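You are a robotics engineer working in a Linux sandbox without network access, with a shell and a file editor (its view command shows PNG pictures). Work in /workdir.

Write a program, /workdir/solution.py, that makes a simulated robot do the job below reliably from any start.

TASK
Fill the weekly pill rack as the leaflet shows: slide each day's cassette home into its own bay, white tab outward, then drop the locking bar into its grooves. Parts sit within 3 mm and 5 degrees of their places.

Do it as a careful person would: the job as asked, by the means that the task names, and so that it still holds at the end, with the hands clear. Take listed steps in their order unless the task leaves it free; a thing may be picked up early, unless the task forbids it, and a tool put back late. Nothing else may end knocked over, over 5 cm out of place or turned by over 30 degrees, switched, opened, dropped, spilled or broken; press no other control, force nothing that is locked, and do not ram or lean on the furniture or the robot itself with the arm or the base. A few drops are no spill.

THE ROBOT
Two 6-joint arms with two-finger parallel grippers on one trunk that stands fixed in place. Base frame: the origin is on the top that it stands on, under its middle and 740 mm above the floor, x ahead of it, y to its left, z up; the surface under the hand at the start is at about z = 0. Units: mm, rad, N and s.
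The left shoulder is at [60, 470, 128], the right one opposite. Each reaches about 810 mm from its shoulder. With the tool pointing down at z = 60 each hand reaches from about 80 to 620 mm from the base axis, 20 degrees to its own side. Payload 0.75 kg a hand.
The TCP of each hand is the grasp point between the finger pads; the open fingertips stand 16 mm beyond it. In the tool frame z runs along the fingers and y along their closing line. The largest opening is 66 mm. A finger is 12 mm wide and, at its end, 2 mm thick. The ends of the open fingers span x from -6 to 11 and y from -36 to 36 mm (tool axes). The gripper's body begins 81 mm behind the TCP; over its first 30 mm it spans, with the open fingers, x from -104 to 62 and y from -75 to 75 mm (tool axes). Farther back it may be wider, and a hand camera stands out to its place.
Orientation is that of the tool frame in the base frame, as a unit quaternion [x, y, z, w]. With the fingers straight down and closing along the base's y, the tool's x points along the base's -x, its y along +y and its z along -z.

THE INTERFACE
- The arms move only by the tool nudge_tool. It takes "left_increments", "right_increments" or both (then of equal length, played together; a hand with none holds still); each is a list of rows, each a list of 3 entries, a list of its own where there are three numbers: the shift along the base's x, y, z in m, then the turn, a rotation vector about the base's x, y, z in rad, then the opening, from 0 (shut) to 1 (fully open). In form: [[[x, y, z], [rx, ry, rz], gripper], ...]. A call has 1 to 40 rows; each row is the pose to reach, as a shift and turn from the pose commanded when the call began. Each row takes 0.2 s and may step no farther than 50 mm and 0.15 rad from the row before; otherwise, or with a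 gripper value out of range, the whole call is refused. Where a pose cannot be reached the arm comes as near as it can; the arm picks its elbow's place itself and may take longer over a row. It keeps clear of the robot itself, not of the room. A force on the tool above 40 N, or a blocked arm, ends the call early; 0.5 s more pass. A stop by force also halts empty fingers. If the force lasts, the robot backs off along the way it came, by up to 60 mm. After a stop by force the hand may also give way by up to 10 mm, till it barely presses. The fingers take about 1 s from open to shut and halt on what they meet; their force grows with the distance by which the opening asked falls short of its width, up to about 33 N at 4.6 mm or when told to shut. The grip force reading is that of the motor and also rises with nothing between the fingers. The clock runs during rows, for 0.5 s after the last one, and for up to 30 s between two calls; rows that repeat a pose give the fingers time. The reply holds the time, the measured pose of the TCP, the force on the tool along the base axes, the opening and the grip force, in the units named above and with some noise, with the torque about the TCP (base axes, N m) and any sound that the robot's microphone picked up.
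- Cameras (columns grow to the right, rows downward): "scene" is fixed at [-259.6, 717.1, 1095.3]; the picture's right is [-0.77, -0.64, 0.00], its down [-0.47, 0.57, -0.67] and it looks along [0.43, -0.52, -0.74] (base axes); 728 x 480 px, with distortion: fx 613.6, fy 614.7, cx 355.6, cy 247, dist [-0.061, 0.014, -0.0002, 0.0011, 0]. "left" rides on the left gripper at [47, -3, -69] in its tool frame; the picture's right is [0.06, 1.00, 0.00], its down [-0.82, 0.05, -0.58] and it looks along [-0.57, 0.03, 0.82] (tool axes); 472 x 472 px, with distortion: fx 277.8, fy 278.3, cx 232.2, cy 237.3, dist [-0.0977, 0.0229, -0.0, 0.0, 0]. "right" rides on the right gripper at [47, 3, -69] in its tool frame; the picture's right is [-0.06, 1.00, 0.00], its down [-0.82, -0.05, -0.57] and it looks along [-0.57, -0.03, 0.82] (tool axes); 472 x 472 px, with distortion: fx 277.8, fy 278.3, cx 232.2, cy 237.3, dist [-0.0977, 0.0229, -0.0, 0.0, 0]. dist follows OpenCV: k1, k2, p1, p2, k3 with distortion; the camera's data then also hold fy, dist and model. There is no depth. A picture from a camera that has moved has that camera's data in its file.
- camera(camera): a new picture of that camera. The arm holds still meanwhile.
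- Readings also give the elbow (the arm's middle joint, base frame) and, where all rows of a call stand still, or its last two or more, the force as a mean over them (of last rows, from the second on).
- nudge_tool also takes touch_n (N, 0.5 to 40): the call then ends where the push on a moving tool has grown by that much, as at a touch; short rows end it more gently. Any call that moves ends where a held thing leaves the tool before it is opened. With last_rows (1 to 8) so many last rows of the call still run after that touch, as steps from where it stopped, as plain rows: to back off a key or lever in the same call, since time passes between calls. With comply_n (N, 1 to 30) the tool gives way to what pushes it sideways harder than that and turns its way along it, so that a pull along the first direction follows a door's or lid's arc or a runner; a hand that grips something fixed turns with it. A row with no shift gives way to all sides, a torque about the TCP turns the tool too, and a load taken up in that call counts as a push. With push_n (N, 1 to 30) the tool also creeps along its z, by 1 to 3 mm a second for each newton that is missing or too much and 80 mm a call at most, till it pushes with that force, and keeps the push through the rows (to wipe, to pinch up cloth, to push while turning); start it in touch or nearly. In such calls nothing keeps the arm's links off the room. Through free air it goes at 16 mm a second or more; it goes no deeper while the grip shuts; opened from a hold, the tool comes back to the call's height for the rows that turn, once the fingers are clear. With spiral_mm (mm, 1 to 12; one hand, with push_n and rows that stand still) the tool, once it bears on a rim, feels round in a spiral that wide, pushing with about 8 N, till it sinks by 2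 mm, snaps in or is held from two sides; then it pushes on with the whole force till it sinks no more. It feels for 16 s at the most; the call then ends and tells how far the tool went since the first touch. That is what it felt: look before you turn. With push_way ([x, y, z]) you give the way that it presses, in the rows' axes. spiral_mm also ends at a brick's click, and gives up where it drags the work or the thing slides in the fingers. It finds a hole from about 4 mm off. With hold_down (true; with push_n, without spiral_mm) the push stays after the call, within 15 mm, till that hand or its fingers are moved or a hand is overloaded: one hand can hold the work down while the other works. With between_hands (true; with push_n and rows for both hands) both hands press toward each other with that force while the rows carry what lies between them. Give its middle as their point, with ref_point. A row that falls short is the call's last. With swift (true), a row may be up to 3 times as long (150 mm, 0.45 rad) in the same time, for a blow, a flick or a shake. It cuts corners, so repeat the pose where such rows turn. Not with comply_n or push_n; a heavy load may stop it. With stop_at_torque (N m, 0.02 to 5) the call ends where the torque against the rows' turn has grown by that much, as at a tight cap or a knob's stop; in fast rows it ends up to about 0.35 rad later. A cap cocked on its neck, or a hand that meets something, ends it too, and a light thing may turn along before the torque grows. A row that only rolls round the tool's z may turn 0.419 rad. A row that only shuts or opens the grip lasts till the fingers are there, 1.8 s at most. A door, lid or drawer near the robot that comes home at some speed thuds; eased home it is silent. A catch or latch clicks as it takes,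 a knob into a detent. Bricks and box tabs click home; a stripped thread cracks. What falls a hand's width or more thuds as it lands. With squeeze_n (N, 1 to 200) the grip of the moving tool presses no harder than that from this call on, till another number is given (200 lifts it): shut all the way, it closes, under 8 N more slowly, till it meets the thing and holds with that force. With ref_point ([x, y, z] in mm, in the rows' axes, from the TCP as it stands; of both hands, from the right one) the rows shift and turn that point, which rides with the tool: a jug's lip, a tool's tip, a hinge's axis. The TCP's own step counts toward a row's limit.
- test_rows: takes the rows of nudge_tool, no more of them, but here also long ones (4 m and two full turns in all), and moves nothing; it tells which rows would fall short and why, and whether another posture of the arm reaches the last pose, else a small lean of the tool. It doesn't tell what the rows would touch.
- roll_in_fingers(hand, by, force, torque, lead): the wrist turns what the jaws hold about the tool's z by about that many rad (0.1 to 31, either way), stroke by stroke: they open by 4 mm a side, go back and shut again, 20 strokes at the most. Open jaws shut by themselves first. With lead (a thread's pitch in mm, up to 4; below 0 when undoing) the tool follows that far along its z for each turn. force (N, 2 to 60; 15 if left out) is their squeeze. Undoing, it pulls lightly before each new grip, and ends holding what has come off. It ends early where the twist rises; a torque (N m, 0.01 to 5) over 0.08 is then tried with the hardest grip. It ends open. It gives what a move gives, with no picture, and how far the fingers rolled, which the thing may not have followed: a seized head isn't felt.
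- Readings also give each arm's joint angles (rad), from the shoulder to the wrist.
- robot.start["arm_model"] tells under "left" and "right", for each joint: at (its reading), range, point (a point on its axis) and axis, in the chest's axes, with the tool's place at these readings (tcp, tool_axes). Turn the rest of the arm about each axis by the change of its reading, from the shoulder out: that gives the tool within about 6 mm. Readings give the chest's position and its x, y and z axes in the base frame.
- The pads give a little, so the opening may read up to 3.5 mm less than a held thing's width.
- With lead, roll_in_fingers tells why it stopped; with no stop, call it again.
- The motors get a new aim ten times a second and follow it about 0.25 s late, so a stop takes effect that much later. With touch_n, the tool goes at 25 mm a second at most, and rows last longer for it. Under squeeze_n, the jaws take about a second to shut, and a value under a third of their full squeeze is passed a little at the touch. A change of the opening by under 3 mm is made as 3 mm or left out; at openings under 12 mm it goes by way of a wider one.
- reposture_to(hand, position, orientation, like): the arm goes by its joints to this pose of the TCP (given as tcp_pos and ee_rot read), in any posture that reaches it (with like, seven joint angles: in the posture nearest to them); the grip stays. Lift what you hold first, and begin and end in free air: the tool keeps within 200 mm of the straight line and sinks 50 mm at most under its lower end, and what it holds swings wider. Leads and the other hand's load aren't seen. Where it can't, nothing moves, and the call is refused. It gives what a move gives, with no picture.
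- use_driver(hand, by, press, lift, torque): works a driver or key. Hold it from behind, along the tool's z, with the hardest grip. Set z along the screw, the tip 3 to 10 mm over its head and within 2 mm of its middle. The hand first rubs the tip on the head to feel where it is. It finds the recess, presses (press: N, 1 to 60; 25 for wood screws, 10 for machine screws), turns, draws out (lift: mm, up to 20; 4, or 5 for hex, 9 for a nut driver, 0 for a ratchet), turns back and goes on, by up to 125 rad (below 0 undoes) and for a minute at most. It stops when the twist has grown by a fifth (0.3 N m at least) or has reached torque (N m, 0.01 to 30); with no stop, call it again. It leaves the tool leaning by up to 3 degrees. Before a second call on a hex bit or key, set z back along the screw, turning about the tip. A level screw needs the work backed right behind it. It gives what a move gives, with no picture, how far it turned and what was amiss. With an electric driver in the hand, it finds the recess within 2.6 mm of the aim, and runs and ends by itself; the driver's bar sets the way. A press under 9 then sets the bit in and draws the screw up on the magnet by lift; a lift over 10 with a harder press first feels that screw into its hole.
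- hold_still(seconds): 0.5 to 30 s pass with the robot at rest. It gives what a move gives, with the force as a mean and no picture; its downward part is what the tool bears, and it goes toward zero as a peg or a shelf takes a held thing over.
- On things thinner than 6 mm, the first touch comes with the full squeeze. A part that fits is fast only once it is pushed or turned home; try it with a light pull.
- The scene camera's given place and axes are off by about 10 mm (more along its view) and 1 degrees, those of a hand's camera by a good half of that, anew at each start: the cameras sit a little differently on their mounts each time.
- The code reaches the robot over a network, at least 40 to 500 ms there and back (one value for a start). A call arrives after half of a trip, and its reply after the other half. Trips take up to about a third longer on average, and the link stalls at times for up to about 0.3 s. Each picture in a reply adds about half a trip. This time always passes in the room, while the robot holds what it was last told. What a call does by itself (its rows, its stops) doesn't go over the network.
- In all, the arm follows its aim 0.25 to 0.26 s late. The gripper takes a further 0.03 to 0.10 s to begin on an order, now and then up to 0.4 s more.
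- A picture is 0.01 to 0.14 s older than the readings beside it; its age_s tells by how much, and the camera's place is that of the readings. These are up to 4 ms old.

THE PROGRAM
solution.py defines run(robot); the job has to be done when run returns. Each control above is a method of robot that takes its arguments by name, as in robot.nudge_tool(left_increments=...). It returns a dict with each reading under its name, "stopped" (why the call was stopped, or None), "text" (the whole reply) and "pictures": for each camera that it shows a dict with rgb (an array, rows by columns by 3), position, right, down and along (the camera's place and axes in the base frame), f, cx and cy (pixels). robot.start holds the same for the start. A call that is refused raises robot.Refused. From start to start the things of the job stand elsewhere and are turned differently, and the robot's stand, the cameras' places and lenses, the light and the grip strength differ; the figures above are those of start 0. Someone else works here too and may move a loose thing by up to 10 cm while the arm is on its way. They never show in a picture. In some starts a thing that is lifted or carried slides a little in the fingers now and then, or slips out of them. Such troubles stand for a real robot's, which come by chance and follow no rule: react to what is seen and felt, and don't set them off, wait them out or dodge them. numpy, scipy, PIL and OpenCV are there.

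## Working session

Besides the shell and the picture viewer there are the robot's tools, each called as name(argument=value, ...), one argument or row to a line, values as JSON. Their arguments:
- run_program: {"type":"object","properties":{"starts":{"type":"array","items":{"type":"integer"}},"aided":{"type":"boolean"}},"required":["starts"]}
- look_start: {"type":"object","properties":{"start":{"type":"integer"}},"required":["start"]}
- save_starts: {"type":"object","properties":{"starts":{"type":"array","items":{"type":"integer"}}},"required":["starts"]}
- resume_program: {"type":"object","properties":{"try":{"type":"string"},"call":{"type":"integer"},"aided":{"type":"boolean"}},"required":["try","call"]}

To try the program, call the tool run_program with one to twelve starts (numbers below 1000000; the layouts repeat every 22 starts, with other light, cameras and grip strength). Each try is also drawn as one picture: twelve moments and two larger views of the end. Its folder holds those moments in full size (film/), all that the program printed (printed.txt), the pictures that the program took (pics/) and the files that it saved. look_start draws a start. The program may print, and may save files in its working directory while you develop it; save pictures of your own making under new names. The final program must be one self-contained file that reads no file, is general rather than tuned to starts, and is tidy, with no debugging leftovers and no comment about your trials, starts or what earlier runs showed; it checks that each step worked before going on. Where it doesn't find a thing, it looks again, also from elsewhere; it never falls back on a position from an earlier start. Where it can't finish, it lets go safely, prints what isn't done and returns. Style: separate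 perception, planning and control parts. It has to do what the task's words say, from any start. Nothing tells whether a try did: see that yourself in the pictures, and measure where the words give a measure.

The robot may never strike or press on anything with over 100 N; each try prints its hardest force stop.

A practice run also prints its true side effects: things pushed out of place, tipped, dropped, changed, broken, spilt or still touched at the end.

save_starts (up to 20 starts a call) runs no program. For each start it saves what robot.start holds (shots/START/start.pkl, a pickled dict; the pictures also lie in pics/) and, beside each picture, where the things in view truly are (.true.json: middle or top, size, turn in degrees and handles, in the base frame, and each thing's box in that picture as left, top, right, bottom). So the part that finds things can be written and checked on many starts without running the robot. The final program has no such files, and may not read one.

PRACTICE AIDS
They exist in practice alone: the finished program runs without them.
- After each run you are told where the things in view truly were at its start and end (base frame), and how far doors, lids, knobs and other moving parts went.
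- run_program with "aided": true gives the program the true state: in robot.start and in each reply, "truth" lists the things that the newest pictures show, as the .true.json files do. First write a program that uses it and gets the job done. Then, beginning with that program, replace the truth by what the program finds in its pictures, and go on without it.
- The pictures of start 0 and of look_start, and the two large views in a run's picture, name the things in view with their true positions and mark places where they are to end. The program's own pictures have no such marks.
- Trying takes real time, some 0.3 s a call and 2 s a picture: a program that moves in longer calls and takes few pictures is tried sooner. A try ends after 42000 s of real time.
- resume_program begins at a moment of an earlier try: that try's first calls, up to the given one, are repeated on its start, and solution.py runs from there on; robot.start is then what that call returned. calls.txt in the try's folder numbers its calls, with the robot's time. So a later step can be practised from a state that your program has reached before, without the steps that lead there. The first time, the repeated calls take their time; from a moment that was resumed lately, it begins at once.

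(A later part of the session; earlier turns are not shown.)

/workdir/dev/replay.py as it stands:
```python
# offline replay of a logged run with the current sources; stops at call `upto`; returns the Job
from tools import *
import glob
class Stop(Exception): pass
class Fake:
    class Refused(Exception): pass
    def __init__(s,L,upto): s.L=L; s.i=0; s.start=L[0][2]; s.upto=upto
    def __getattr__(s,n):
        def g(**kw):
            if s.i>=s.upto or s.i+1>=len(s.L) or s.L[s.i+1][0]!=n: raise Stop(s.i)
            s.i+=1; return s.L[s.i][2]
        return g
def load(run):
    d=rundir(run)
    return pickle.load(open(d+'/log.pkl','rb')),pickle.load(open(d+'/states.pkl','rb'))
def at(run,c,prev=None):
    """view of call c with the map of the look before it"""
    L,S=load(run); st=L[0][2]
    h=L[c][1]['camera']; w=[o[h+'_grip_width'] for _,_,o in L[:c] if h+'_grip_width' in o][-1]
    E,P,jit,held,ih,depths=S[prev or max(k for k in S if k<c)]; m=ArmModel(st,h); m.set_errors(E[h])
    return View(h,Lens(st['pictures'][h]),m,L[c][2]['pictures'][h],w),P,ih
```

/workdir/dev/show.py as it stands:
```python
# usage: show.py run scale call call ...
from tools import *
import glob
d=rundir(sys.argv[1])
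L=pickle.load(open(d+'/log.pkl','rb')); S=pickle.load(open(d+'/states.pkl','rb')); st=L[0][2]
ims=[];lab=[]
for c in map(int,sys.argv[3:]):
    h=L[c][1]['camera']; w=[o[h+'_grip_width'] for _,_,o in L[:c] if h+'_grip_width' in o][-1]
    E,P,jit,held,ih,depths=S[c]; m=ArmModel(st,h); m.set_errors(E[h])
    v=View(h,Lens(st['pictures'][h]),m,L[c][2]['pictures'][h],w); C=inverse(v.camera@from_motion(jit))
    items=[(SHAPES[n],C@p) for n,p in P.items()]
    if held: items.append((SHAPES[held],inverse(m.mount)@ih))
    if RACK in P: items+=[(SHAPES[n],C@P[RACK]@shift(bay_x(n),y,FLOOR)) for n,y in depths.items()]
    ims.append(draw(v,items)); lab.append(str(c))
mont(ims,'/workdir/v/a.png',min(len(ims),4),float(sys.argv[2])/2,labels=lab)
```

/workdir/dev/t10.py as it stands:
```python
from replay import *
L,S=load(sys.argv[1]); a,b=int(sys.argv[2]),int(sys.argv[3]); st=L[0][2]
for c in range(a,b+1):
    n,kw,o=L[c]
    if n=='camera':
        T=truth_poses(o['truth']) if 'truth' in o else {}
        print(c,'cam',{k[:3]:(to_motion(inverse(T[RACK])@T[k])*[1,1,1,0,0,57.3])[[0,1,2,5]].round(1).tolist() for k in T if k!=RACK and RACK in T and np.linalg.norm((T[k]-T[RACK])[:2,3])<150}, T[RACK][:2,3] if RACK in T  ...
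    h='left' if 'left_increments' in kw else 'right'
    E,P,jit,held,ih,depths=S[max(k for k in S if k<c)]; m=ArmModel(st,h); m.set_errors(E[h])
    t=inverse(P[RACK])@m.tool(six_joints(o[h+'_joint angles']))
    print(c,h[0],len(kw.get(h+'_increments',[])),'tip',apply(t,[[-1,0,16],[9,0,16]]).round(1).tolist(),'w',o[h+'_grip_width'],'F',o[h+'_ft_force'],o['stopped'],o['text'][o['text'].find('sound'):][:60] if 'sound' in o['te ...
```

```bash
cd /workdir; cat runs/015_start3/dbg.txt | cut -c1-110 | head -20; head -12 runs/015_start2/dbg.txt | cut -c1-110; sed -i "s#glob.glob('/workdir/runs/'+run+'\*')\[0\]#rundir(run)#; s#glob.glob('/workdir/runs/'+sys.argv\[1\]+'\*')\[0\]#rundir(sys.argv[1])#" dev/replay.py dev/show.py dev/t8.py dev/jd.py; cat >> dev/tools.py <<'E'
import glob
def rundir(r):
    """'015' or '015.3'"""
    return glob.glob('/workdir/runs/'+(r.replace('.','_start') if '.' in r else r+'*'))[0]
E
cd dev; python t10.py 015.3 22 32 | cut -c1-200; python show.py 015.3 1.2 $(grep -o 'look#[0-9]*' ../runs/015_start3/dbg.txt | cut -c6- | tail -3)
```

```text
  look#15 r rac,Mon,lea,Sat,Sun
  look#17 r rac,Mon,Wed,Fri,loc,Tue,Sun
  look#19 r rac,Wed,Fri,lea,Sun
  look#21 r rac,Wed,Thu,Fri
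> pick Monday right  call 21
  look#23 r Sat,Mon,loc
!! Trouble the fingers did not close on the Monday call 28
PRINT Trying again: the fingers did not close on the Monday.
  look#31 r rac,Mon,Sat
PRINT Trying again: no way to move the Monday.
PRINT Trying again: no way to move the Monday.
PRINT Trying again: no way to move the Monday.
PRINT Trying again: no way to move the Monday.
PRINT Trying again: no way to move the Monday.
PRINT Trying again: no way to move the Monday.
PRINT Trying again: no way to move the Monday.
PRINT Trying again: no way to move the Monday.
PRINT Not done: Monday, Tuesday, Wednesday, Thursday, Friday, Saturday, Sunday, locking bar.
  look#15 r Tue,Wed,lea,rac,Thu
  look#17 r Wed,Sat,lea,Sun,Mon,rac,Thu
  look#19 r Mon,rac,Sun,Fri
  look#21 r Wed,Sun,Fri,Mon,rac,Thu
  look#23 r Sun,Fri
  look#25 r Wed,Sun,Mon,rac,Thu
  look#28 l Tue,Wed,Sat,Mon,rac,Thu
  look#30 l Tue,Sat,rac,lea
  look#32 l Tue,Wed,Sat,Thu
  look#34 l Sat
  look#36 l Wed,Sat,Thu
  look#38 l Sat
22 r 21 tip [[-12.1, 86.5, 31.9], [-2.2, 85.5, 32.3]] w 65.9 F [-12.3, -10.2, 2.5] None 
23 cam {'Mon': [-4.3, 108.4, 0.0, 83.0]} [347. -85.]
24 r 3 tip [[-12.6, 85.2, 30.8], [-2.7, 84.3, 31.2]] w 48.5 F [-4.8, -4.2, 6.1] None 
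25 r 8 tip [[-2.7, 115.8, 32.9], [7.3, 114.9, 32.6]] w 49.0 F [-0.8, 3.1, 30.6] None 
26 r 5 tip [[-2.3, 114.8, 32.5], [7.6, 113.9, 32.2]] w 47.8 F [-4.5, -4.5, 0.4] stopped in row 4 (right hand): the force on the tool passed its limit at 46 N (the readings are from after the stop); th
27 r 3 tip [[-3.4, 116.6, 33.2], [6.5, 115.7, 32.8]] w 0.0 F [4.0, 4.1, 1.7] None 
28 r 3 tip [[-1.4, 115.4, 32.5], [8.6, 114.5, 32.2]] w 48.3 F [-5.4, -5.1, 0.0] None 
29 r 12 tip [[45.9, 46.8, 140.7], [52.7, 39.5, 140.6]] w 48.3 F [8.5, 8.0, 2.2] None 
30 r 3 tip [[45.8, 46.7, 140.7], [52.6, 39.4, 140.7]] w 65.9 F [7.4, 7.4, 1.5] None 
31 cam {'Mon': [-15.4, 81.7, 0.0, 90.0]} [378. -89.]
32 r 15 tip [[384.0, -79.1, 186.0], [384.1, -89.1, 185.7]] w 65.9 F [6.0, 0.3, 3.1] None 
```

View /workdir/v/a.png

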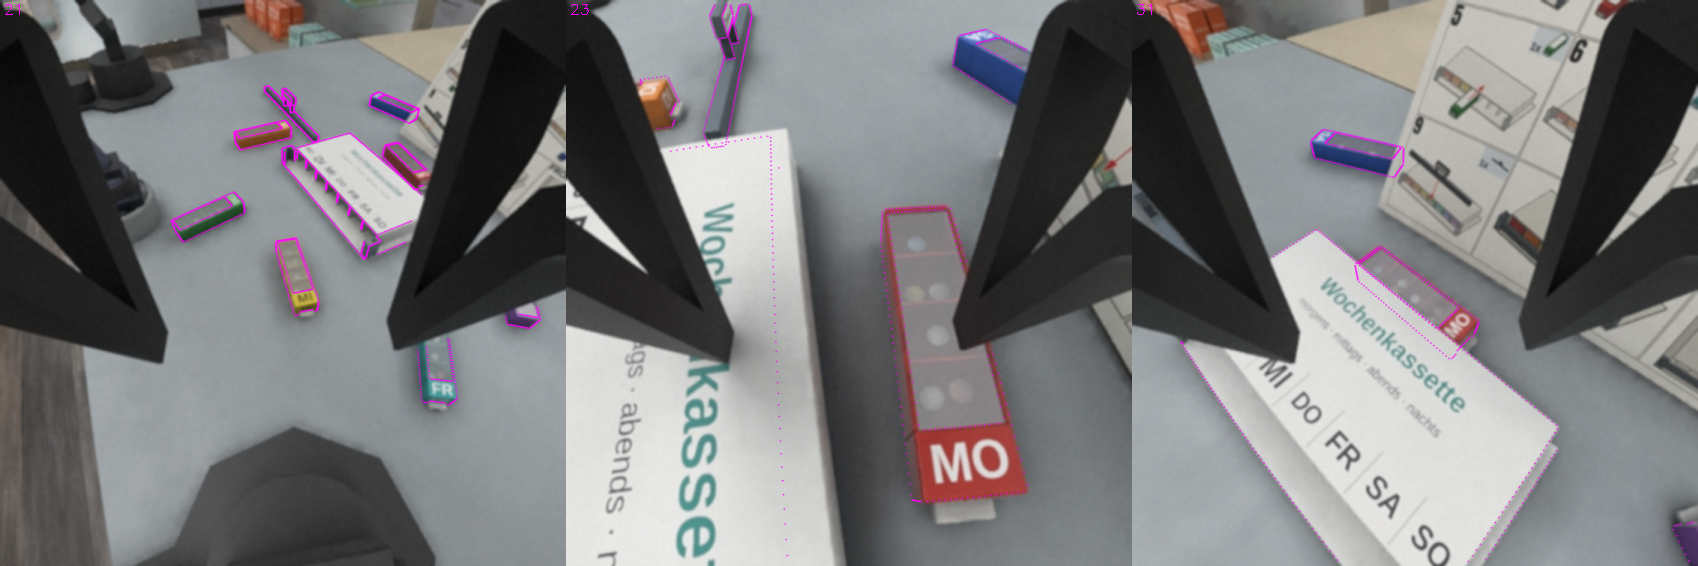

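```bash
cd /workdir && wc -l src/* dev/*.py && ls
```

```text
   139 src/00_head.py
   115 src/10_robot.py
   231 src/20_models.in
   285 src/30_fit.py
   146 src/40_find.py
   111 src/50_map.py
   135 src/55_watch.py
   323 src/60_plan.py
   130 src/70_control.py
   437 src/80_task.py
    36 dev/ba0.py
    32 dev/bench.py
    13 dev/build.py
    35 dev/e1.py
    35 dev/e2.py
    15 dev/e3.py
    90 dev/e4.py
    33 dev/e5.py
     6 dev/e6.py
    18 dev/e7.py
    24 dev/fing1.py
    31 dev/fing2.py
    17 dev/fit1.py
    40 dev/fit2.py
    27 dev/fit3.py
    54 dev/fit4.py
    49 dev/geo0.py
    47 dev/hook.py
    28 dev/jd.py
    27 dev/jd2.py
     6 dev/jd3.py
    27 dev/kin0.py
    16 dev/mont.py
    16 dev/plot.py
    20 dev/rec.py
    21 dev/replay.py
    15 dev/show.py
  2113 dev/sol.py
    15 dev/sum.py
    20 dev/t1.py
    11 dev/t10.py
     9 dev/t11.py
    14 dev/t12.py
     8 dev/t2.py
    25 dev/t3.py
    50 dev/t4.py
    36 dev/t5.py
     8 dev/t6.py
    11 dev/t7.py
    26 dev/t8.py
    10 dev/t9.py
    65 dev/tools.py
   126 dev/trk0.py
    36 dev/xlib.py
  5413 total
dev
pics
runs
shots
solution.py
src
start0
v
```

```bash
cd /workdir && cat src/00_head.py src/10_robot.py src/70_control.py
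```

```text
"""Fill the weekly pill rack: seven cassettes into their bays, then the locking bar.

Parts, in this order: geometry, robot model, object models, perception, map,
planning, control, task.  Units are mm and rad.  Poses are 4 x 4 matrices; small
motions are 6-vectors (shift, rotation vector).
"""
import base64
import copy
import functools
import itertools
import zlib
from dataclasses import dataclass

import cv2
import numpy as np
from scipy.spatial.transform import Rotation

HANDS = ("right", "left")
DAYS = ("Monday", "Tuesday", "Wednesday", "Thursday", "Friday", "Saturday", "Sunday")
RACK, BAR, LEAFLET = "rack", "locking bar", "leaflet"


class Trouble(Exception):
    """A step did not work out."""


# ======================================================================================
# Geometry
# ======================================================================================

X, Y, Z = np.eye(3)


def pose(rotation=np.eye(3), position=(0, 0, 0)):
    matrix = np.eye(4)
    matrix[:3, :3], matrix[:3, 3] = rotation, position
    return matrix


def shift(x=0.0, y=0.0, z=0.0):
    return pose(position=(x, y, z))


def turn(axis, angle):
    """Pose turned about coordinate axis 0, 1 or 2."""
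    matrix = np.eye(4)
    i, j = (axis + 1) % 3, (axis + 2) % 3
    matrix[i, i] = matrix[j, j] = np.cos(angle)
    matrix[j, i], matrix[i, j] = np.sin(angle), -np.sin(angle)
    return matrix


def flat_pose(x, y, yaw):
    return shift(x, y) @ turn(2, yaw)


def yaw_of(matrix):
    """Yaw of a thing, taken from its y axis, which stays level when a cassette rolls over."""
    return np.arctan2(-matrix[0, 1], matrix[1, 1])


def inverse(matrix):
    return pose(matrix[:3, :3].T, -matrix[:3, :3].T @ matrix[:3, 3])


def apply(matrix, points):
    return np.asarray(points) @ matrix[:3, :3].T + matrix[:3, 3]


def from_motion(motion):
    return pose(Rotation.from_rotvec(motion[3:]).as_matrix(), motion[:3])


def to_motion(matrix):
    return np.r_[matrix[:3, 3], Rotation.from_matrix(matrix[:3, :3]).as_rotvec()]


def adjoint(matrix):
    """Carries small motions from a pose's own frame into its parent's."""
    rotation = matrix[:3, :3]
    lever = np.cross(matrix[:3, 3], rotation.T).T
    return np.block([[rotation, lever], [np.zeros((3, 3)), rotation]])


def separation(first, second):
    """How far two poses are apart: distance and angle."""
    return np.linalg.norm(to_motion(inverse(first) @ second).reshape(2, 3), axis=1)


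def blend(start, end, part):
    swing = Rotation.from_matrix(end[:3, :3] @ start[:3, :3].T).as_rotvec()
    return pose(Rotation.from_rotvec(part * swing).as_matrix() @ start[:3, :3],
                start[:3, 3] + part * (end[:3, 3] - start[:3, 3]))


def spread(mm, rad):
    """Covariance of a pose that is uncertain alike in all directions."""
    return np.diag([mm] * 3 + [rad] * 3) ** 2


def carried(covariance, matrix):
    """A covariance in a pose's own frame, expressed in its parent's."""
    return adjoint(matrix) @ covariance @ adjoint(matrix).T


def box(xs, ys, zs):
    """Lower and upper corner of a box."""
    return np.sort(np.array([xs, ys, zs], float).T, axis=0)


def grown(boxes, margin):
    return np.asarray(boxes) + margin * np.array([[-1.0], [1.0]])


def box_distance(points, corners):
    """Signed distance of points from a box."""
    gap = np.maximum(corners[..., 0, :] - points, points - corners[..., 1, :])
    return np.linalg.norm(np.maximum(gap, 0), axis=-1) + np.minimum(gap.max(-1), 0)


def box_points(corners, step):
    """A grid of points on the faces of a box."""
    axes = [np.linspace(a, b, int(np.ceil((b - a) / step)) + 1) for a, b in corners.T]
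    points = np.stack(np.meshgrid(*axes), -1).reshape(-1, 3)
    return points[box_distance(points, corners) > -1e-6]


def behind_boxes(points, eye, boxes):
    """Which points are hidden from the eye by one of the boxes."""
    way = eye - points
    way[np.abs(way) < 1e-9] = 1e-9
    hidden = np.zeros(len(points), bool)
    for low, high in boxes:
        a, b = (low - points) / way, (high - points) / way
        enter, leave = np.minimum(a, b).max(1), np.maximum(a, b).min(1)
        hidden |= (leave > np.maximum(enter, 0)) & (enter < 1)
    return hidden


# ======================================================================================
# Robot model
# ======================================================================================

FULL_OPENING = 66.0
FINGERTIP = np.array([4.0, 0.0, 16.0])  # middle of the fingers' ends, in the tool frame
# One finger's outline as its camera sees it, with y counted from the finger's pad.
FINGER_OUTLINE = np.array([[-24.6, 6.49, -50.0], [-1.0, -0.11, 14.9], [8.92, 0.27, 15.95],
                           [15.8, 17.14, -20.0]])
FINGER_ROOT = np.array([[27.5, 0.0, -43.0], [27.5, 40.0, -43.0]])
FINGERS_DOWN = pose(np.diag([-1.0, 1.0, -1.0]))


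def tool_pose(position, heading, pitch=0.0):
    """Fingers down, camera looking along the heading; a positive pitch points them ahead."""
    return shift(*position) @ turn(2, heading) @ turn(1, -pitch) @ FINGERS_DOWN


def six_joints(values):
    """The readings list seven joints, of which the third is fixed."""
    return np.delete(np.array(values, float), 2, axis=0)


class Kinematics:
    """An arm as built: waist, shoulder, elbow and a wrist whose three axes meet."""

    def __init__(self, start, hand):
        model = start["arm_model"][hand]
        points, axes, angles = (six_joints(model[key]) for key in ("point", "axis", "at"))
        self.limits = six_joints(model["range"])
        self.shoulder = points[1] + start["chest position"]
        self.sign = np.sign(axes[0, 2])
        upper = points[2] - points[1]
        self.upper = np.linalg.norm(upper)
        self.fore = np.linalg.norm(points[4] - points[2])
        self.hand = np.linalg.norm(model["tcp"] - points[4])
        self.kink = np.arctan2(upper @ np.cross(axes[1], Z), upper[2]) - angles[1]

    def chain(self, q):
        """The tool's pose, and each joint's point and axis."""
        frame = shift(*self.shoulder) @ turn(2, self.sign * q[0])
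        elbow = apply(frame @ turn(1, q[1] + self.kink), self.upper * Z)
        forearm = pose(frame[:3, :3], elbow) @ turn(1, q[1] + q[2] - np.pi / 2)
        wrist = forearm @ shift(self.fore) @ turn(0, self.sign * q[3])
        hand = wrist @ turn(1, q[4]) @ turn(0, self.sign * q[5])
        points = [self.shoulder, self.shoulder, elbow] + [wrist[:3, 3]] * 3
        axes = [self.sign * Z, frame[:3, 1], frame[:3, 1], self.sign * forearm[:3, 0],
                wrist[:3, 1], self.sign * hand[:3, 0]]
        return hand @ shift(self.hand) @ turn(1, np.pi / 2), np.array(points), np.array(axes)

    def forward(self, q):
        return self.chain(q)[0]

    def backward(self, tool):
        """Joint angles, elbow up, for a tool pose; None if the arm is too short."""
        wrist = tool[:3, 3] - self.hand * tool[:3, 2] - self.shoulder
        reach, a, b = np.linalg.norm(wrist), self.upper, self.fore
        if not abs(a - b) < reach < a + b:
            return None
        bearing = np.arctan2(wrist[1], wrist[0])
        lean = np.arccos(wrist[2] / reach) - np.arccos((a * a + reach**2 - b * b) / (2 * a * reach))
        bend = np.arccos((reach**2 - a * a - b * b) / (2 * a * b))
        forearm = turn(2, bearing) @ turn(1, lean + bend - np.pi / 2)
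        m = forearm.T @ tool @ turn(1, -np.pi / 2)
        return np.array([self.sign * bearing, lean - self.kink, bend + self.kink,
                         self.sign * np.arctan2(m[1, 0], -m[2, 0]),
                         np.arccos(np.clip(m[0, 0], -1, 1)),
                         self.sign * np.arctan2(m[0, 1], m[0, 2])])


class ArmModel:
    """Where the tool and its camera truly are at given joint readings.

    The 18 errors are the joints' zero offsets, the base's pose and the camera's mount.
    """

    ERROR_SIZES = np.array([0.02, 0.015, 0.015, 0.035, 0.04, 0.035]
                           + [3.0] * 3 + [0.007] * 3 + [4.0] * 3 + [0.009] * 3)

    def __init__(self, start, hand):
        self.built = Kinematics(start, hand)
        tool = self.built.forward(six_joints(start[f"{hand}_joint angles"]))
        self.given_mount = inverse(tool) @ given_camera_pose(start["pictures"][hand])
        self.foot = shift(*self.built.shoulder[:2])
        self.set_errors(np.zeros(18))

    def set_errors(self, errors):
        self.errors = errors
        self.base = self.foot @ from_motion(errors[6:12]) @ inverse(self.foot)
        self.mount = self.given_mount @ from_motion(errors[12:])

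    def tool(self, joints):
        return self.base @ self.built.forward(joints + self.errors[:6])

    def camera(self, joints):
        return self.tool(joints) @ self.mount

    def joints(self, tool):
        angles = self.built.backward(inverse(self.base) @ tool)
        return None if angles is None else angles - self.errors[:6]

    def camera_sensitivity(self, joints):
        """The camera's pose, and how it moves in its own frame with each error."""
        tool, points, axes = self.built.chain(joints + self.errors[:6])
        into_camera = adjoint(inverse(tool @ self.mount))
        by_joint = into_camera @ np.c_[np.cross(points, axes), axes].T
        return (self.base @ tool @ self.mount,
                np.c_[by_joint, into_camera @ adjoint(self.foot), np.eye(6)])


def given_camera_pose(picture):
    axes = np.c_[picture["right"], picture["down"], picture["along"]]
    return pose(Rotation.from_matrix(axes).as_matrix(), picture["position"])


# ======================================================================================
# Control
# ======================================================================================

ROW_LIMITS = np.array([49.0, 0.148])  # the longest step and turn that a row is given
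REST_ROWS = 2


def eased(count):
    """Parts of a way for `count` rows, slow at both ends."""
    parts = np.arange(1, count + 1) / count
    return (parts + (1 - np.cos(np.pi * parts)) / 2) / 2


class Friction:
    """By how much each joint's aim has to lead it: a bias, and a play toward where it goes.

    Both are learnt, by a small Kalman filter for each joint, from where it comes to rest.
    """

    PLAY = np.array([0.0044, 0.0105, 0.007, 0.0015, 0.001, 0.0035])
    SCATTER = np.array([0.0012, 0.0018, 0.0025, 0.003, 0.003, 0.0025])

    def __init__(self):
        self.bias, self.play = np.zeros(6), self.PLAY.copy()
        self.covariance = np.array([np.diag([0.02, 0.15 * play]) ** 2 for play in self.PLAY])

    def lead(self, sense):
        return self.bias + sense * self.play

    def learn(self, sense, shortfall, travel):
        self.covariance += np.diag([0.0012 + 0.01 * travel, 0.0001 + 0.001 * travel]) ** 2
        slopes = np.c_[np.ones(6), sense]
        shared = np.einsum("jab,jb->ja", self.covariance, slopes)
        gain = shared / ((shared * slopes).sum(1) + self.SCATTER**2)[:, None]
        self.bias += gain[:, 0] * shortfall
        self.play = np.clip(self.play + gain[:, 1] * shortfall, 0.5 * self.PLAY, 1.6 * self.PLAY)
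        self.covariance -= gain[:, :, None] * shared[:, None]


class Arm:
    """Brings a hand to true poses, although its joints stick and sag."""

    ENCODER_STEP = 0.0015

    def __init__(self, robot, hand, model):
        self.robot, self.hand, self.model = robot, hand, model
        self._read(robot.start)
        self.aim = model.built.forward(self.joints)
        self.opening = FULL_OPENING
        self.friction, self.sense = Friction(), np.zeros(6)
        self.held = self.in_hand = self.taken_from = None

    def _read(self, reply):
        self.joints = six_joints(reply[f"{self.hand}_joint angles"])
        self.width = reply[f"{self.hand}_grip_width"]

    @property
    def tool(self):
        return self.model.tool(self.joints)

    def _send(self, aims, **options):
        """Play tool poses as rows; False if the call ended early."""
        poses = [self.aim]
        for target in aims:
            count = int(np.ceil(max(*separation(poses[-1], target) / ROW_LIMITS, 1)))
            poses += [blend(poses[-1], target, k / count) for k in range(1, count + 1)]
        for first in range(1, len(poses), 40):
            rows = [[((p[:3, 3] - self.aim[:3, 3]) / 1000).tolist(),
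                     to_motion(p @ inverse(self.aim))[3:].tolist(), self.opening / FULL_OPENING]
                    for p in poses[first:first + 40]]
            reply = self.robot.nudge_tool(**{f"{self.hand}_increments": rows}, **options)
            self._read(reply)
            if reply["stopped"] or "out of reach" in reply["text"]:
                self.sense = np.zeros(6)
                self.aim = self.model.built.forward(self.joints + self.friction.bias)
                return False
            self.aim = poses[first + len(rows) - 1]
        return True

    def follow(self, path, learn=True, **options):
        """Go through tool poses, one for each row, and come to rest."""
        start, aims = self.joints, []
        reached = start.copy()
        for tool in path:
            wanted = self.model.joints(tool)
            if wanted is None:
                raise Trouble(f"the {self.hand} arm is too short for a move")
            moves = np.abs(wanted - reached) > 0.8 * self.ENCODER_STEP
            self.sense = np.where(moves, np.sign(wanted - reached), self.sense)
            reached = np.where(moves, wanted, reached)
            aims.append(self.model.built.forward(reached + self.friction.lead(self.sense)))
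        done = self._send(aims + aims[-1:] * REST_ROWS, **options)
        if done and learn:
            self.friction.learn(self.sense, reached - self.joints, np.linalg.norm(reached - start))
        return done

    def straight(self, *targets, step=12.0, **options):
        """Go along straight lines, by about `step` mm a row."""
        path, start = [], self.tool
        for target in targets:
            count = int(np.ceil(max(*separation(start, target) / (step, step / 250), 2)))
            path += [blend(start, target, part) for part in eased(count)]
            start = target
        return self.follow(path, **options)

    def swing_through(self, vias):
        path, start = [], self.tool
        for via in vias:
            length, angle = separation(start, via)
            if length > 0.5 or angle > 0.005:
                turned = np.abs(self.model.joints(via) - self.model.joints(start)).max()
                count = int(np.ceil(max(length / 28, angle / 0.1, turned / 0.1, 2)))
                path += [swing(self.model, start, via, part) for part in eased(count)]
                start = via
        return not path or self.follow(path)

    def settle(self, target, point, tolerance, tries=5):
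        """Correct until a point of the tool is where the target pose has it."""
        for _ in range(tries):
            miss = np.linalg.norm(apply(self.tool, point) - apply(target, point), axis=-1).max()
            if miss < tolerance or not self.straight(target):
                break
        return miss

    def grip(self, opening, **options):
        self.opening = opening
        return self._send([self.aim] * 3, **options)
```

```bash
cd /workdir && cat src/80_task.py | head -420
```

```text
# ======================================================================================
# Task
# ======================================================================================

SQUEEZE = {**dict.fromkeys(DAYS, 22), BAR: 30}
SURVEY = {"right": [(470, -120), (270, -130), (400, -380), (150, -230), (330, -540), (130, -60)],
          "left": [(330, 0), (470, 190), (250, 210), (480, 360), (130, 130), (280, 400)]}
ROD_ENDS = np.array([[-BAR_HALF, 0, 0], [BAR_HALF, 0, 0]])
MOST_STEPS, MOST_TROUBLES = 120, 30


class Job:
    def __init__(self, robot):
        self.robot = robot
        models = {hand: ArmModel(robot.start, hand) for hand in HANDS}
        self.arms = {hand: Arm(robot, hand, models[hand]) for hand in HANDS}
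        self.lenses = {hand: Lens(robot.start["pictures"][hand]) for hand in HANDS}
        self.world = Map(models)
        self.watcher, self.planner = Watcher(self.world), Planner(self.world)
        self.doubted = set()  # things to look for anew once the hands are empty
        self.depths = {}  # how far along its bay each cassette is that has been slid in
        self.bays_checked = self.bar_seated = False
        self.rack_pushed = 0.0  # how far the hands have moved the rack along its y

    # ---- moving and looking ----

    def body(self, arm):
        """Points on a hand and on what it holds, in the tool frame."""
        if arm.held:
            return np.r_[hand_points(arm.width), apply(arm.in_hand, SHAPES[arm.held].skin)]
        return hand_points(max(arm.width, arm.opening))

    def check(self, arm, done=True):
        if arm.held and arm.width < width_of(arm.held) - 8:
            name = arm.held
            self.let_go(arm, FULL_OPENING / 2)
            self.doubted.add(name)
            raise Trouble(f"the {name} slipped out of the fingers")
        if not done:
            raise Trouble(f"the {arm.hand} arm was stopped")

    def move(self, arm, *targets, **options):
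        self.check(arm, arm.straight(*targets, **options))

    def travel(self, arm, target):
        self.check(arm, arm.swing_through(
            self.planner.route(arm.hand, arm.tool, target, self.body(arm))))

    def park(self, arm):
        rest = tool_pose(arm.model.built.shoulder + (230, 0, 60), 0)
        if separation(arm.tool, rest)[0] > 40:
            self.travel(arm, rest)

    def go(self, arm, target):
        """Travel to a pose, with the other arm out of the way."""
        for other in self.arms.values():
            if other is not arm:
                self.park(other)
        self.travel(arm, target)

    def hands_near(self, spot):
        return sorted(HANDS, key=lambda hand: np.linalg.norm(self.arms[hand].tool[:3, 3] - spot))

    def take_view(self, arm):
        picture = self.robot.camera(camera=arm.hand)["pictures"][arm.hand]
        return View(arm.hand, self.lenses[arm.hand], arm.model, picture, arm.width)

    def look(self, arm):
        """Take a picture and update the map; returns the things seen, a held one included."""
        if not arm.held and arm.opening < FULL_OPENING:
            arm.grip(FULL_OPENING)
        seen = self.watcher.see(self.take_view(arm), arm.held, arm.in_hand)
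        in_hand = self.watcher.in_hand(arm.held, arm.in_hand) if arm.held else None
        if in_hand is not None:
            arm.in_hand = in_hand
            seen.add(arm.held)
        return seen

    def look_at(self, spot, distance, hands=HANDS, choice=0):
        """Look at a spot on the table with the nearer hand that can."""
        spot = np.r_[spot, 10]
        for hand in sorted(hands, key=lambda hand: np.linalg.norm(
                self.arms[hand].model.built.shoulder - spot)):
            tools = list(itertools.islice(self.planner.viewpoints(hand, spot, distance), choice + 1))
            if tools:
                self.go(self.arms[hand], tools[-1])
                self.look(self.arms[hand])
                return

    def calibrate_cameras(self):
        """Each camera's mount follows from where it sees its own fingers."""
        for arm in self.arms.values():
            for opening in (30, 48, FULL_OPENING):
                arm.grip(opening)
                self.world.begin_view(self.take_view(arm))
                fit = fit_fingers(self.world.view)
                if fit.matched > 0.7:
                    self.world.add_fingers(fit)

    def missing(self):
        return [name for name in self.watcher.loose if name not in self.world.poses]

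    def follow_hints(self, choice):
        for name in self.missing():
            for spot in self.watcher.hints.pop(name, [])[::-1][:3]:
                for distance in (260, 380):
                    if name not in self.world.poses:
                        self.look_at(spot, distance, choice=choice)

    def find_everything(self):
        """Look where missing things were glimpsed, then all over, each time from elsewhere."""
        for round_ in range(3):
            if LEAFLET in self.world.poses:
                self.follow_hints(3 * round_)
            for hand, spots in SURVEY.items():
                for spot in spots:
                    if self.missing():
                        self.look_at(spot, 400 - 50 * round_, [hand], choice=3 * round_)
            self.follow_hints(3 * round_ + 1)
        if self.missing():
            raise Trouble("not found: " + ", ".join(self.missing()))

    # ---- taking and laying down ----

    def pick(self, name, hand, grasp):
        arm, poses = self.arms[hand], self.world.poses
        expected = poses[name]
        self.go(arm, shift(z=HOVER) @ expected @ grasp.tool)
        self.world.loosen(name, 2, 0.02)
        if name not in self.look(arm):
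            self.doubted.add(name)
            raise Trouble(f"the {name} is not where it was")
        target = poses[name] @ grasp.tool
        opening = self.planner.opening_for(hand, name, target, spare=0.3)
        if separation(expected, poses[name]) @ (1, 100) > 25 or not opening:
            raise Trouble(f"the {name} has to be approached anew")
        arm.grip(opening)
        self.move(arm, shift(z=HOVER - 12) @ target, shift(z=2) @ target)
        arm.settle(target, FINGERTIP, 1.5, tries=3)
        arm.grip(0, squeeze_n=SQUEEZE[name])
        if abs(arm.width - width_of(name) + 1) > 4:
            arm.grip(opening)
            self.doubted.add(name)
            raise Trouble(f"the fingers did not close on the {name}")
        # The pads centre the thing and square it up; the rest stays as it lay.
        offset = to_motion(inverse(target) @ arm.tool) * (1, 0, 1, 0, 1, 0)
        arm.held, arm.in_hand = name, inverse(grasp.held @ from_motion(offset))
        arm.taken_from = poses.pop(name)
        self.watcher.loose.remove(name)
        self.move(arm, shift(z=HOVER - 6) @ arm.tool)

    def let_go(self, arm, opening):
        """Open the fingers; what they held is then a loose thing again."""
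        name, where = arm.held, arm.tool @ arm.in_hand
        arm.held = None
        arm.grip(opening)
        self.watcher.loose.append(name)
        self.world.put(name, flat_pose(*where[:2, 3], yaw_of(where)), ON_TABLE / 100)

    def lay_down(self, arm, place):
        name = arm.held
        self.go(arm, shift(z=TRAVEL_HEIGHT - 4) @ place @ inverse(arm.in_hand))
        self.look(arm)
        target = place @ inverse(arm.in_hand)
        if self.planner.clearance(apply(target, self.body(arm))) < 2:
            raise Trouble(f"the place for the {name} is not free any more")
        self.move(arm, shift(z=6) @ target, shift(z=-0.5) @ target)
        self.let_go(arm, width_of(name) + 12)
        self.move(arm, shift(z=HOVER) @ arm.tool)
        if name not in self.look(arm):
            self.doubted.add(name)

    def relocate(self, name):
        hand, grasp, place = self.planner.relocation(name)
        self.pick(name, hand, grasp)
        self.lay_down(self.arms[hand], place)

    def fetch(self, name):
        """Take a thing so that it can be put in; None if something had to be moved first."""
        ways = self.planner.fitting_ways(name)
        if not ways:
            return self.shift_rack(self.planner.rack_shift(self.not_in()) + 3)
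        gaps = self.planner.lane_gaps(name, ways[0][1])
        for other in (*DAYS, BAR):
            if gaps.get(other, 60) < 8:
                return self.relocate(other)
        for hand, grasp in self.planner.picks(name, self.world.poses[name], ways):
            self.pick(name, hand, grasp)
            return self.arms[hand]
        return self.relocate(name)

    # ---- working at the rack ----

    def in_rack(self, arm):
        """The held thing's pose in the rack's frame, by the newest picture."""
        tool = self.world.camera() @ inverse(arm.model.mount)
        return inverse(self.world.poses[RACK]) @ tool @ arm.in_hand

    def holding_at(self, arm, where):
        """The tool pose that brings the held thing to a pose in the rack's frame."""
        return self.world.poses[RACK] @ where @ inverse(arm.in_hand)

    def look_at_rack(self, arm, touched=False):
        before = self.world.poses[RACK]
        self.world.loosen(RACK, *((3.0, 0.02) if touched else (0.3, 0.002)))
        seen = self.look(arm)
        if RACK not in seen:
            self.world.poses.setdefault(RACK, before)
            self.doubted.add(RACK)
            raise Trouble("the rack is not where it was")
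        if touched:
            self.rack_pushed += (inverse(before) @ self.world.poses[RACK])[1, 3]
        elif separation(before, self.world.poses[RACK]) @ (1, 100) > 15:
            raise Trouble("the rack has been moved")
        if arm.held and arm.held not in seen:
            raise Trouble(f"the {arm.held} has turned in the fingers")

    def inspect(self, x, measure, touched=False):
        """Measure something at the rack's front, from one viewpoint after another."""
        hands = self.hands_near(self.world.poses[RACK][:3, 3])
        for hand, tool in self.planner.rack_viewpoints(hands, x)[::4][:3]:
            self.go(self.arms[hand], tool)
            self.look_at_rack(self.arms[hand], touched)
            if measure():
                return True
        return False

    def line_up(self, arm, where, points, tolerance):
        """Bring points of the held thing to where a pose in the rack's frame has them."""
        for _ in range(4):
            arm.settle(self.holding_at(arm, where), apply(arm.in_hand, points), 0.8 * tolerance)
            self.check(arm)
            self.look_at_rack(arm)
            miss = np.linalg.norm(apply(self.in_rack(arm), points) - apply(where, points), axis=-1)
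            if miss.max() < tolerance:
                return

    def leave_in_rack(self, arm):
        name = arm.held
        self.let_go(arm, width_of(name) + 10)
        self.watcher.loose.remove(name)
        self.world.forget(name)
        self.move(arm, shift(z=HOVER) @ arm.tool)

    def write_off(self, name):
        """A thing that does not show in the rack has to be looked for on the table."""
        self.depths.pop(name, None)
        self.watcher.loose.append(name)
        self.watcher.hints[name] = [apply(self.world.poses[RACK], -100 * Y)[:2]]
        raise Trouble(f"the {name} does not show in its place")

    def push(self, strokes):
        hand, stroke = self.planner.stroke(self.hands_near(self.world.poses[RACK][:3, 3]), strokes)
        arm = self.arms[hand]

        def at(y, raised=0.0):
            return self.world.poses[RACK] @ stroke.at(y, raised)

        self.go(arm, at(stroke.start, STROKE_HOVER))
        self.look_at_rack(arm)
        arm.grip(0, squeeze_n=8)
        self.move(arm, at(stroke.start, 3))
        arm.settle(at(stroke.start), FINGERTIP, 1.2, tries=3)
        self.move(arm, at(stroke.end - 4), step=10)
        self.move(arm, at(stroke.end), step=2, learn=False)
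        self.move(arm, at(stroke.end - 6, 4), at(stroke.end - 20, STROKE_HOVER))

    def shift_rack(self, distance):
        self.push(rack_strokes(distance))
        self.world.poses[RACK] = self.world.poses[RACK] @ shift(0, distance)
        self.rack_pushed += distance
        self.world.loosen(RACK, 3, 0.05)
        self.inspect(0, lambda: True, touched=True)

    # ---- the cassettes ----

    def enter_bay(self, arm, day):
        """One corner of the nose goes in first and is laid against its wall, then the other."""
        self.line_up(arm, at_bay(day, -7, -2, 1.5, ENTRY_YAW), NOSE * Y, 1.5)
        way = ((-4, -2, -1.5, ENTRY_YAW), (0.5, -2, -1.5, ENTRY_YAW), (1.5, 2.5, -1.5, ENTRY_YAW),
               (8, 2, -1.2, 0.8 * ENTRY_YAW))
        self.move(arm, *(self.holding_at(arm, at_bay(day, *place)) for place in way),
                  step=3, learn=False)
        self.look_at_rack(arm, touched=True)
        return apply(self.in_rack(arm), NOSE * Y)[1] > MOUTH + 2.5

    def slide_in(self, arm, day):
        def bay(*place):
            return self.holding_at(arm, at_bay(day, *place))

        self.go(arm, bay(-12, -1, 34, ENTRY_YAW))
        self.look_at_rack(arm)
        self.move(arm, bay(-12, -1, 5, ENTRY_YAW))
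        try:
            for _ in range(4):
                if self.enter_bay(arm, day):
                    break
                self.move(arm, bay(-8, 0, 2, ENTRY_YAW))
            else:
                raise Trouble(f"the {day} cassette does not enter its bay")
            self.move(arm, bay(14, 0, 0, 0.03), bay(32, 0, 0, 0, 0.005), step=5, learn=False)
        except Trouble:
            if arm.held:
                arm.straight(bay(-14, 0, 2, ENTRY_YAW / 2), learn=False)
            raise
        self.depths[day] = (inverse(self.world.poses[RACK]) @ arm.tool @ arm.in_hand)[1, 3]
        self.leave_in_rack(arm)
        self.look_at_rack(arm, touched=True)
        if not self.measure_depth(day):
            self.inspect_bay(day)

    def measure_depth(self, day):
        where = self.watcher.in_bay(day, [self.depths[day], self.depths[day] - 5])
        if where is None:
            where = self.watcher.in_bay(day, np.arange(MOUTH - NOSE, HOME + 3, 5))
        if where is not None:
            self.depths[day] = where[1, 3]
        return where is not None

    def inspect_bay(self, day, touched=False):
        if not self.inspect(bay_x(day), lambda: self.measure_depth(day), touched):
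            self.write_off(day)

    def push_home(self, day):
        self.push(cassette_strokes(day, self.depths[day]))
        self.depths[day], self.bays_checked = HOME - 2, False
        self.inspect_bay(day, touched=True)

    def check_bays(self):
        for day in DAYS[::2] + DAYS[1::2]:
            self.inspect_bay(day)
        self.bays_checked = True

    def is_home(self, day):
        return self.depths.get(day, -np.inf) > HOME - 1.3

    # ---- the locking bar ----

    def enter_grooves(self, arm):
        """The leaning bar's lower edge dips in, is drawn to the grooves' front, and rights itself."""
        self.line_up(arm, at_grooves(-2.5, 4, BAR_LEAN), ROD_ENDS, 1.0)
        way = ((2.5, 3, BAR_LEAN, 0), (3, 2, BAR_LEAN, 1.5), (3, 1, BAR_LEAN, -1.5),
               (4, -1.5, BAR_LEAN, 0.5), (5, -1.5, BAR_LEAN / 2), (8, -1.5, 0))
        self.move(arm, *(self.holding_at(arm, at_grooves(*place)) for place in way),
                  step=4, learn=False)
        self.look_at_rack(arm, touched=True)
        return apply(self.in_rack(arm), ROD_ENDS)[:, 2].max() < POST_TOP - 2.5

    def seat_bar(self, arm):
        def grooves(*place):
            return self.holding_at(arm, at_grooves(*place))

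        self.go(arm, grooves(-20, 9, BAR_LEAN))
        self.look_at_rack(arm)
        for _ in range(5):
            self.move(arm, grooves(-6, 5, BAR_LEAN))
            if self.enter_grooves(arm):
                break
            self.move(arm, shift(z=12) @ arm.tool)
        else:
            raise Trouble("the locking bar does not enter its grooves")
        self.move(arm, grooves(SEATED - 1), step=5, learn=False)
        self.leave_in_rack(arm)
        self.look_at_rack(arm, touched=True)
        self.bar_seated = self.measure_bar() or self.inspect(0, self.measure_bar)
        if not self.bar_seated:
            self.write_off(BAR)

    def measure_bar(self):
        where = self.watcher.in_grooves()
        return where is not None and np.abs(
            apply(where, ROD_ENDS) - apply(at_grooves(SEATED), ROD_ENDS)).max() < 2.5

    # ---- the whole job ----

    def not_in(self):
        return [day for day in DAYS if day not in self.depths] + [BAR] * (not self.bar_seated)

    def undone(self):
        return [day for day in DAYS if not self.is_home(day)] + [BAR] * (not self.bar_seated)

    def recover(self):
        """Empty the hands, and find whatever is missing or in doubt."""
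        for arm in self.arms.values():
            if arm.held:
                self.lay_down(arm, self.planner.resting_place(
                    arm.hand, arm.held, arm.in_hand, self.body(arm), arm.taken_from))
        while self.doubted:
            self.watcher.lose(self.doubted.pop())
        self.find_everything()

    def step(self):
        """Take the next step that the leaflet's order calls for."""
        name = self.undone()[0]
        if name in self.depths:
            self.push_home(name)
        elif name == BAR and not self.bays_checked:
            self.check_bays()
        elif arm := self.fetch(name):
            if name == BAR:
                self.seat_bar(arm)
            else:
                self.slide_in(arm, name)

    def work(self):
        self.calibrate_cameras()
        troubles = 0
        for _ in range(MOST_STEPS):
            if not self.undone() or troubles > MOST_TROUBLES:
                break
            try:
                self.recover()
                self.step()
            except (Trouble, self.robot.Refused) as trouble:
                troubles += 1
                print(f"Trying again: {trouble}.")
        if abs(self.rack_pushed) > 25 and not self.undone():
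            self.shift_rack(-self.rack_pushed)

    def withdraw(self, arm):
```

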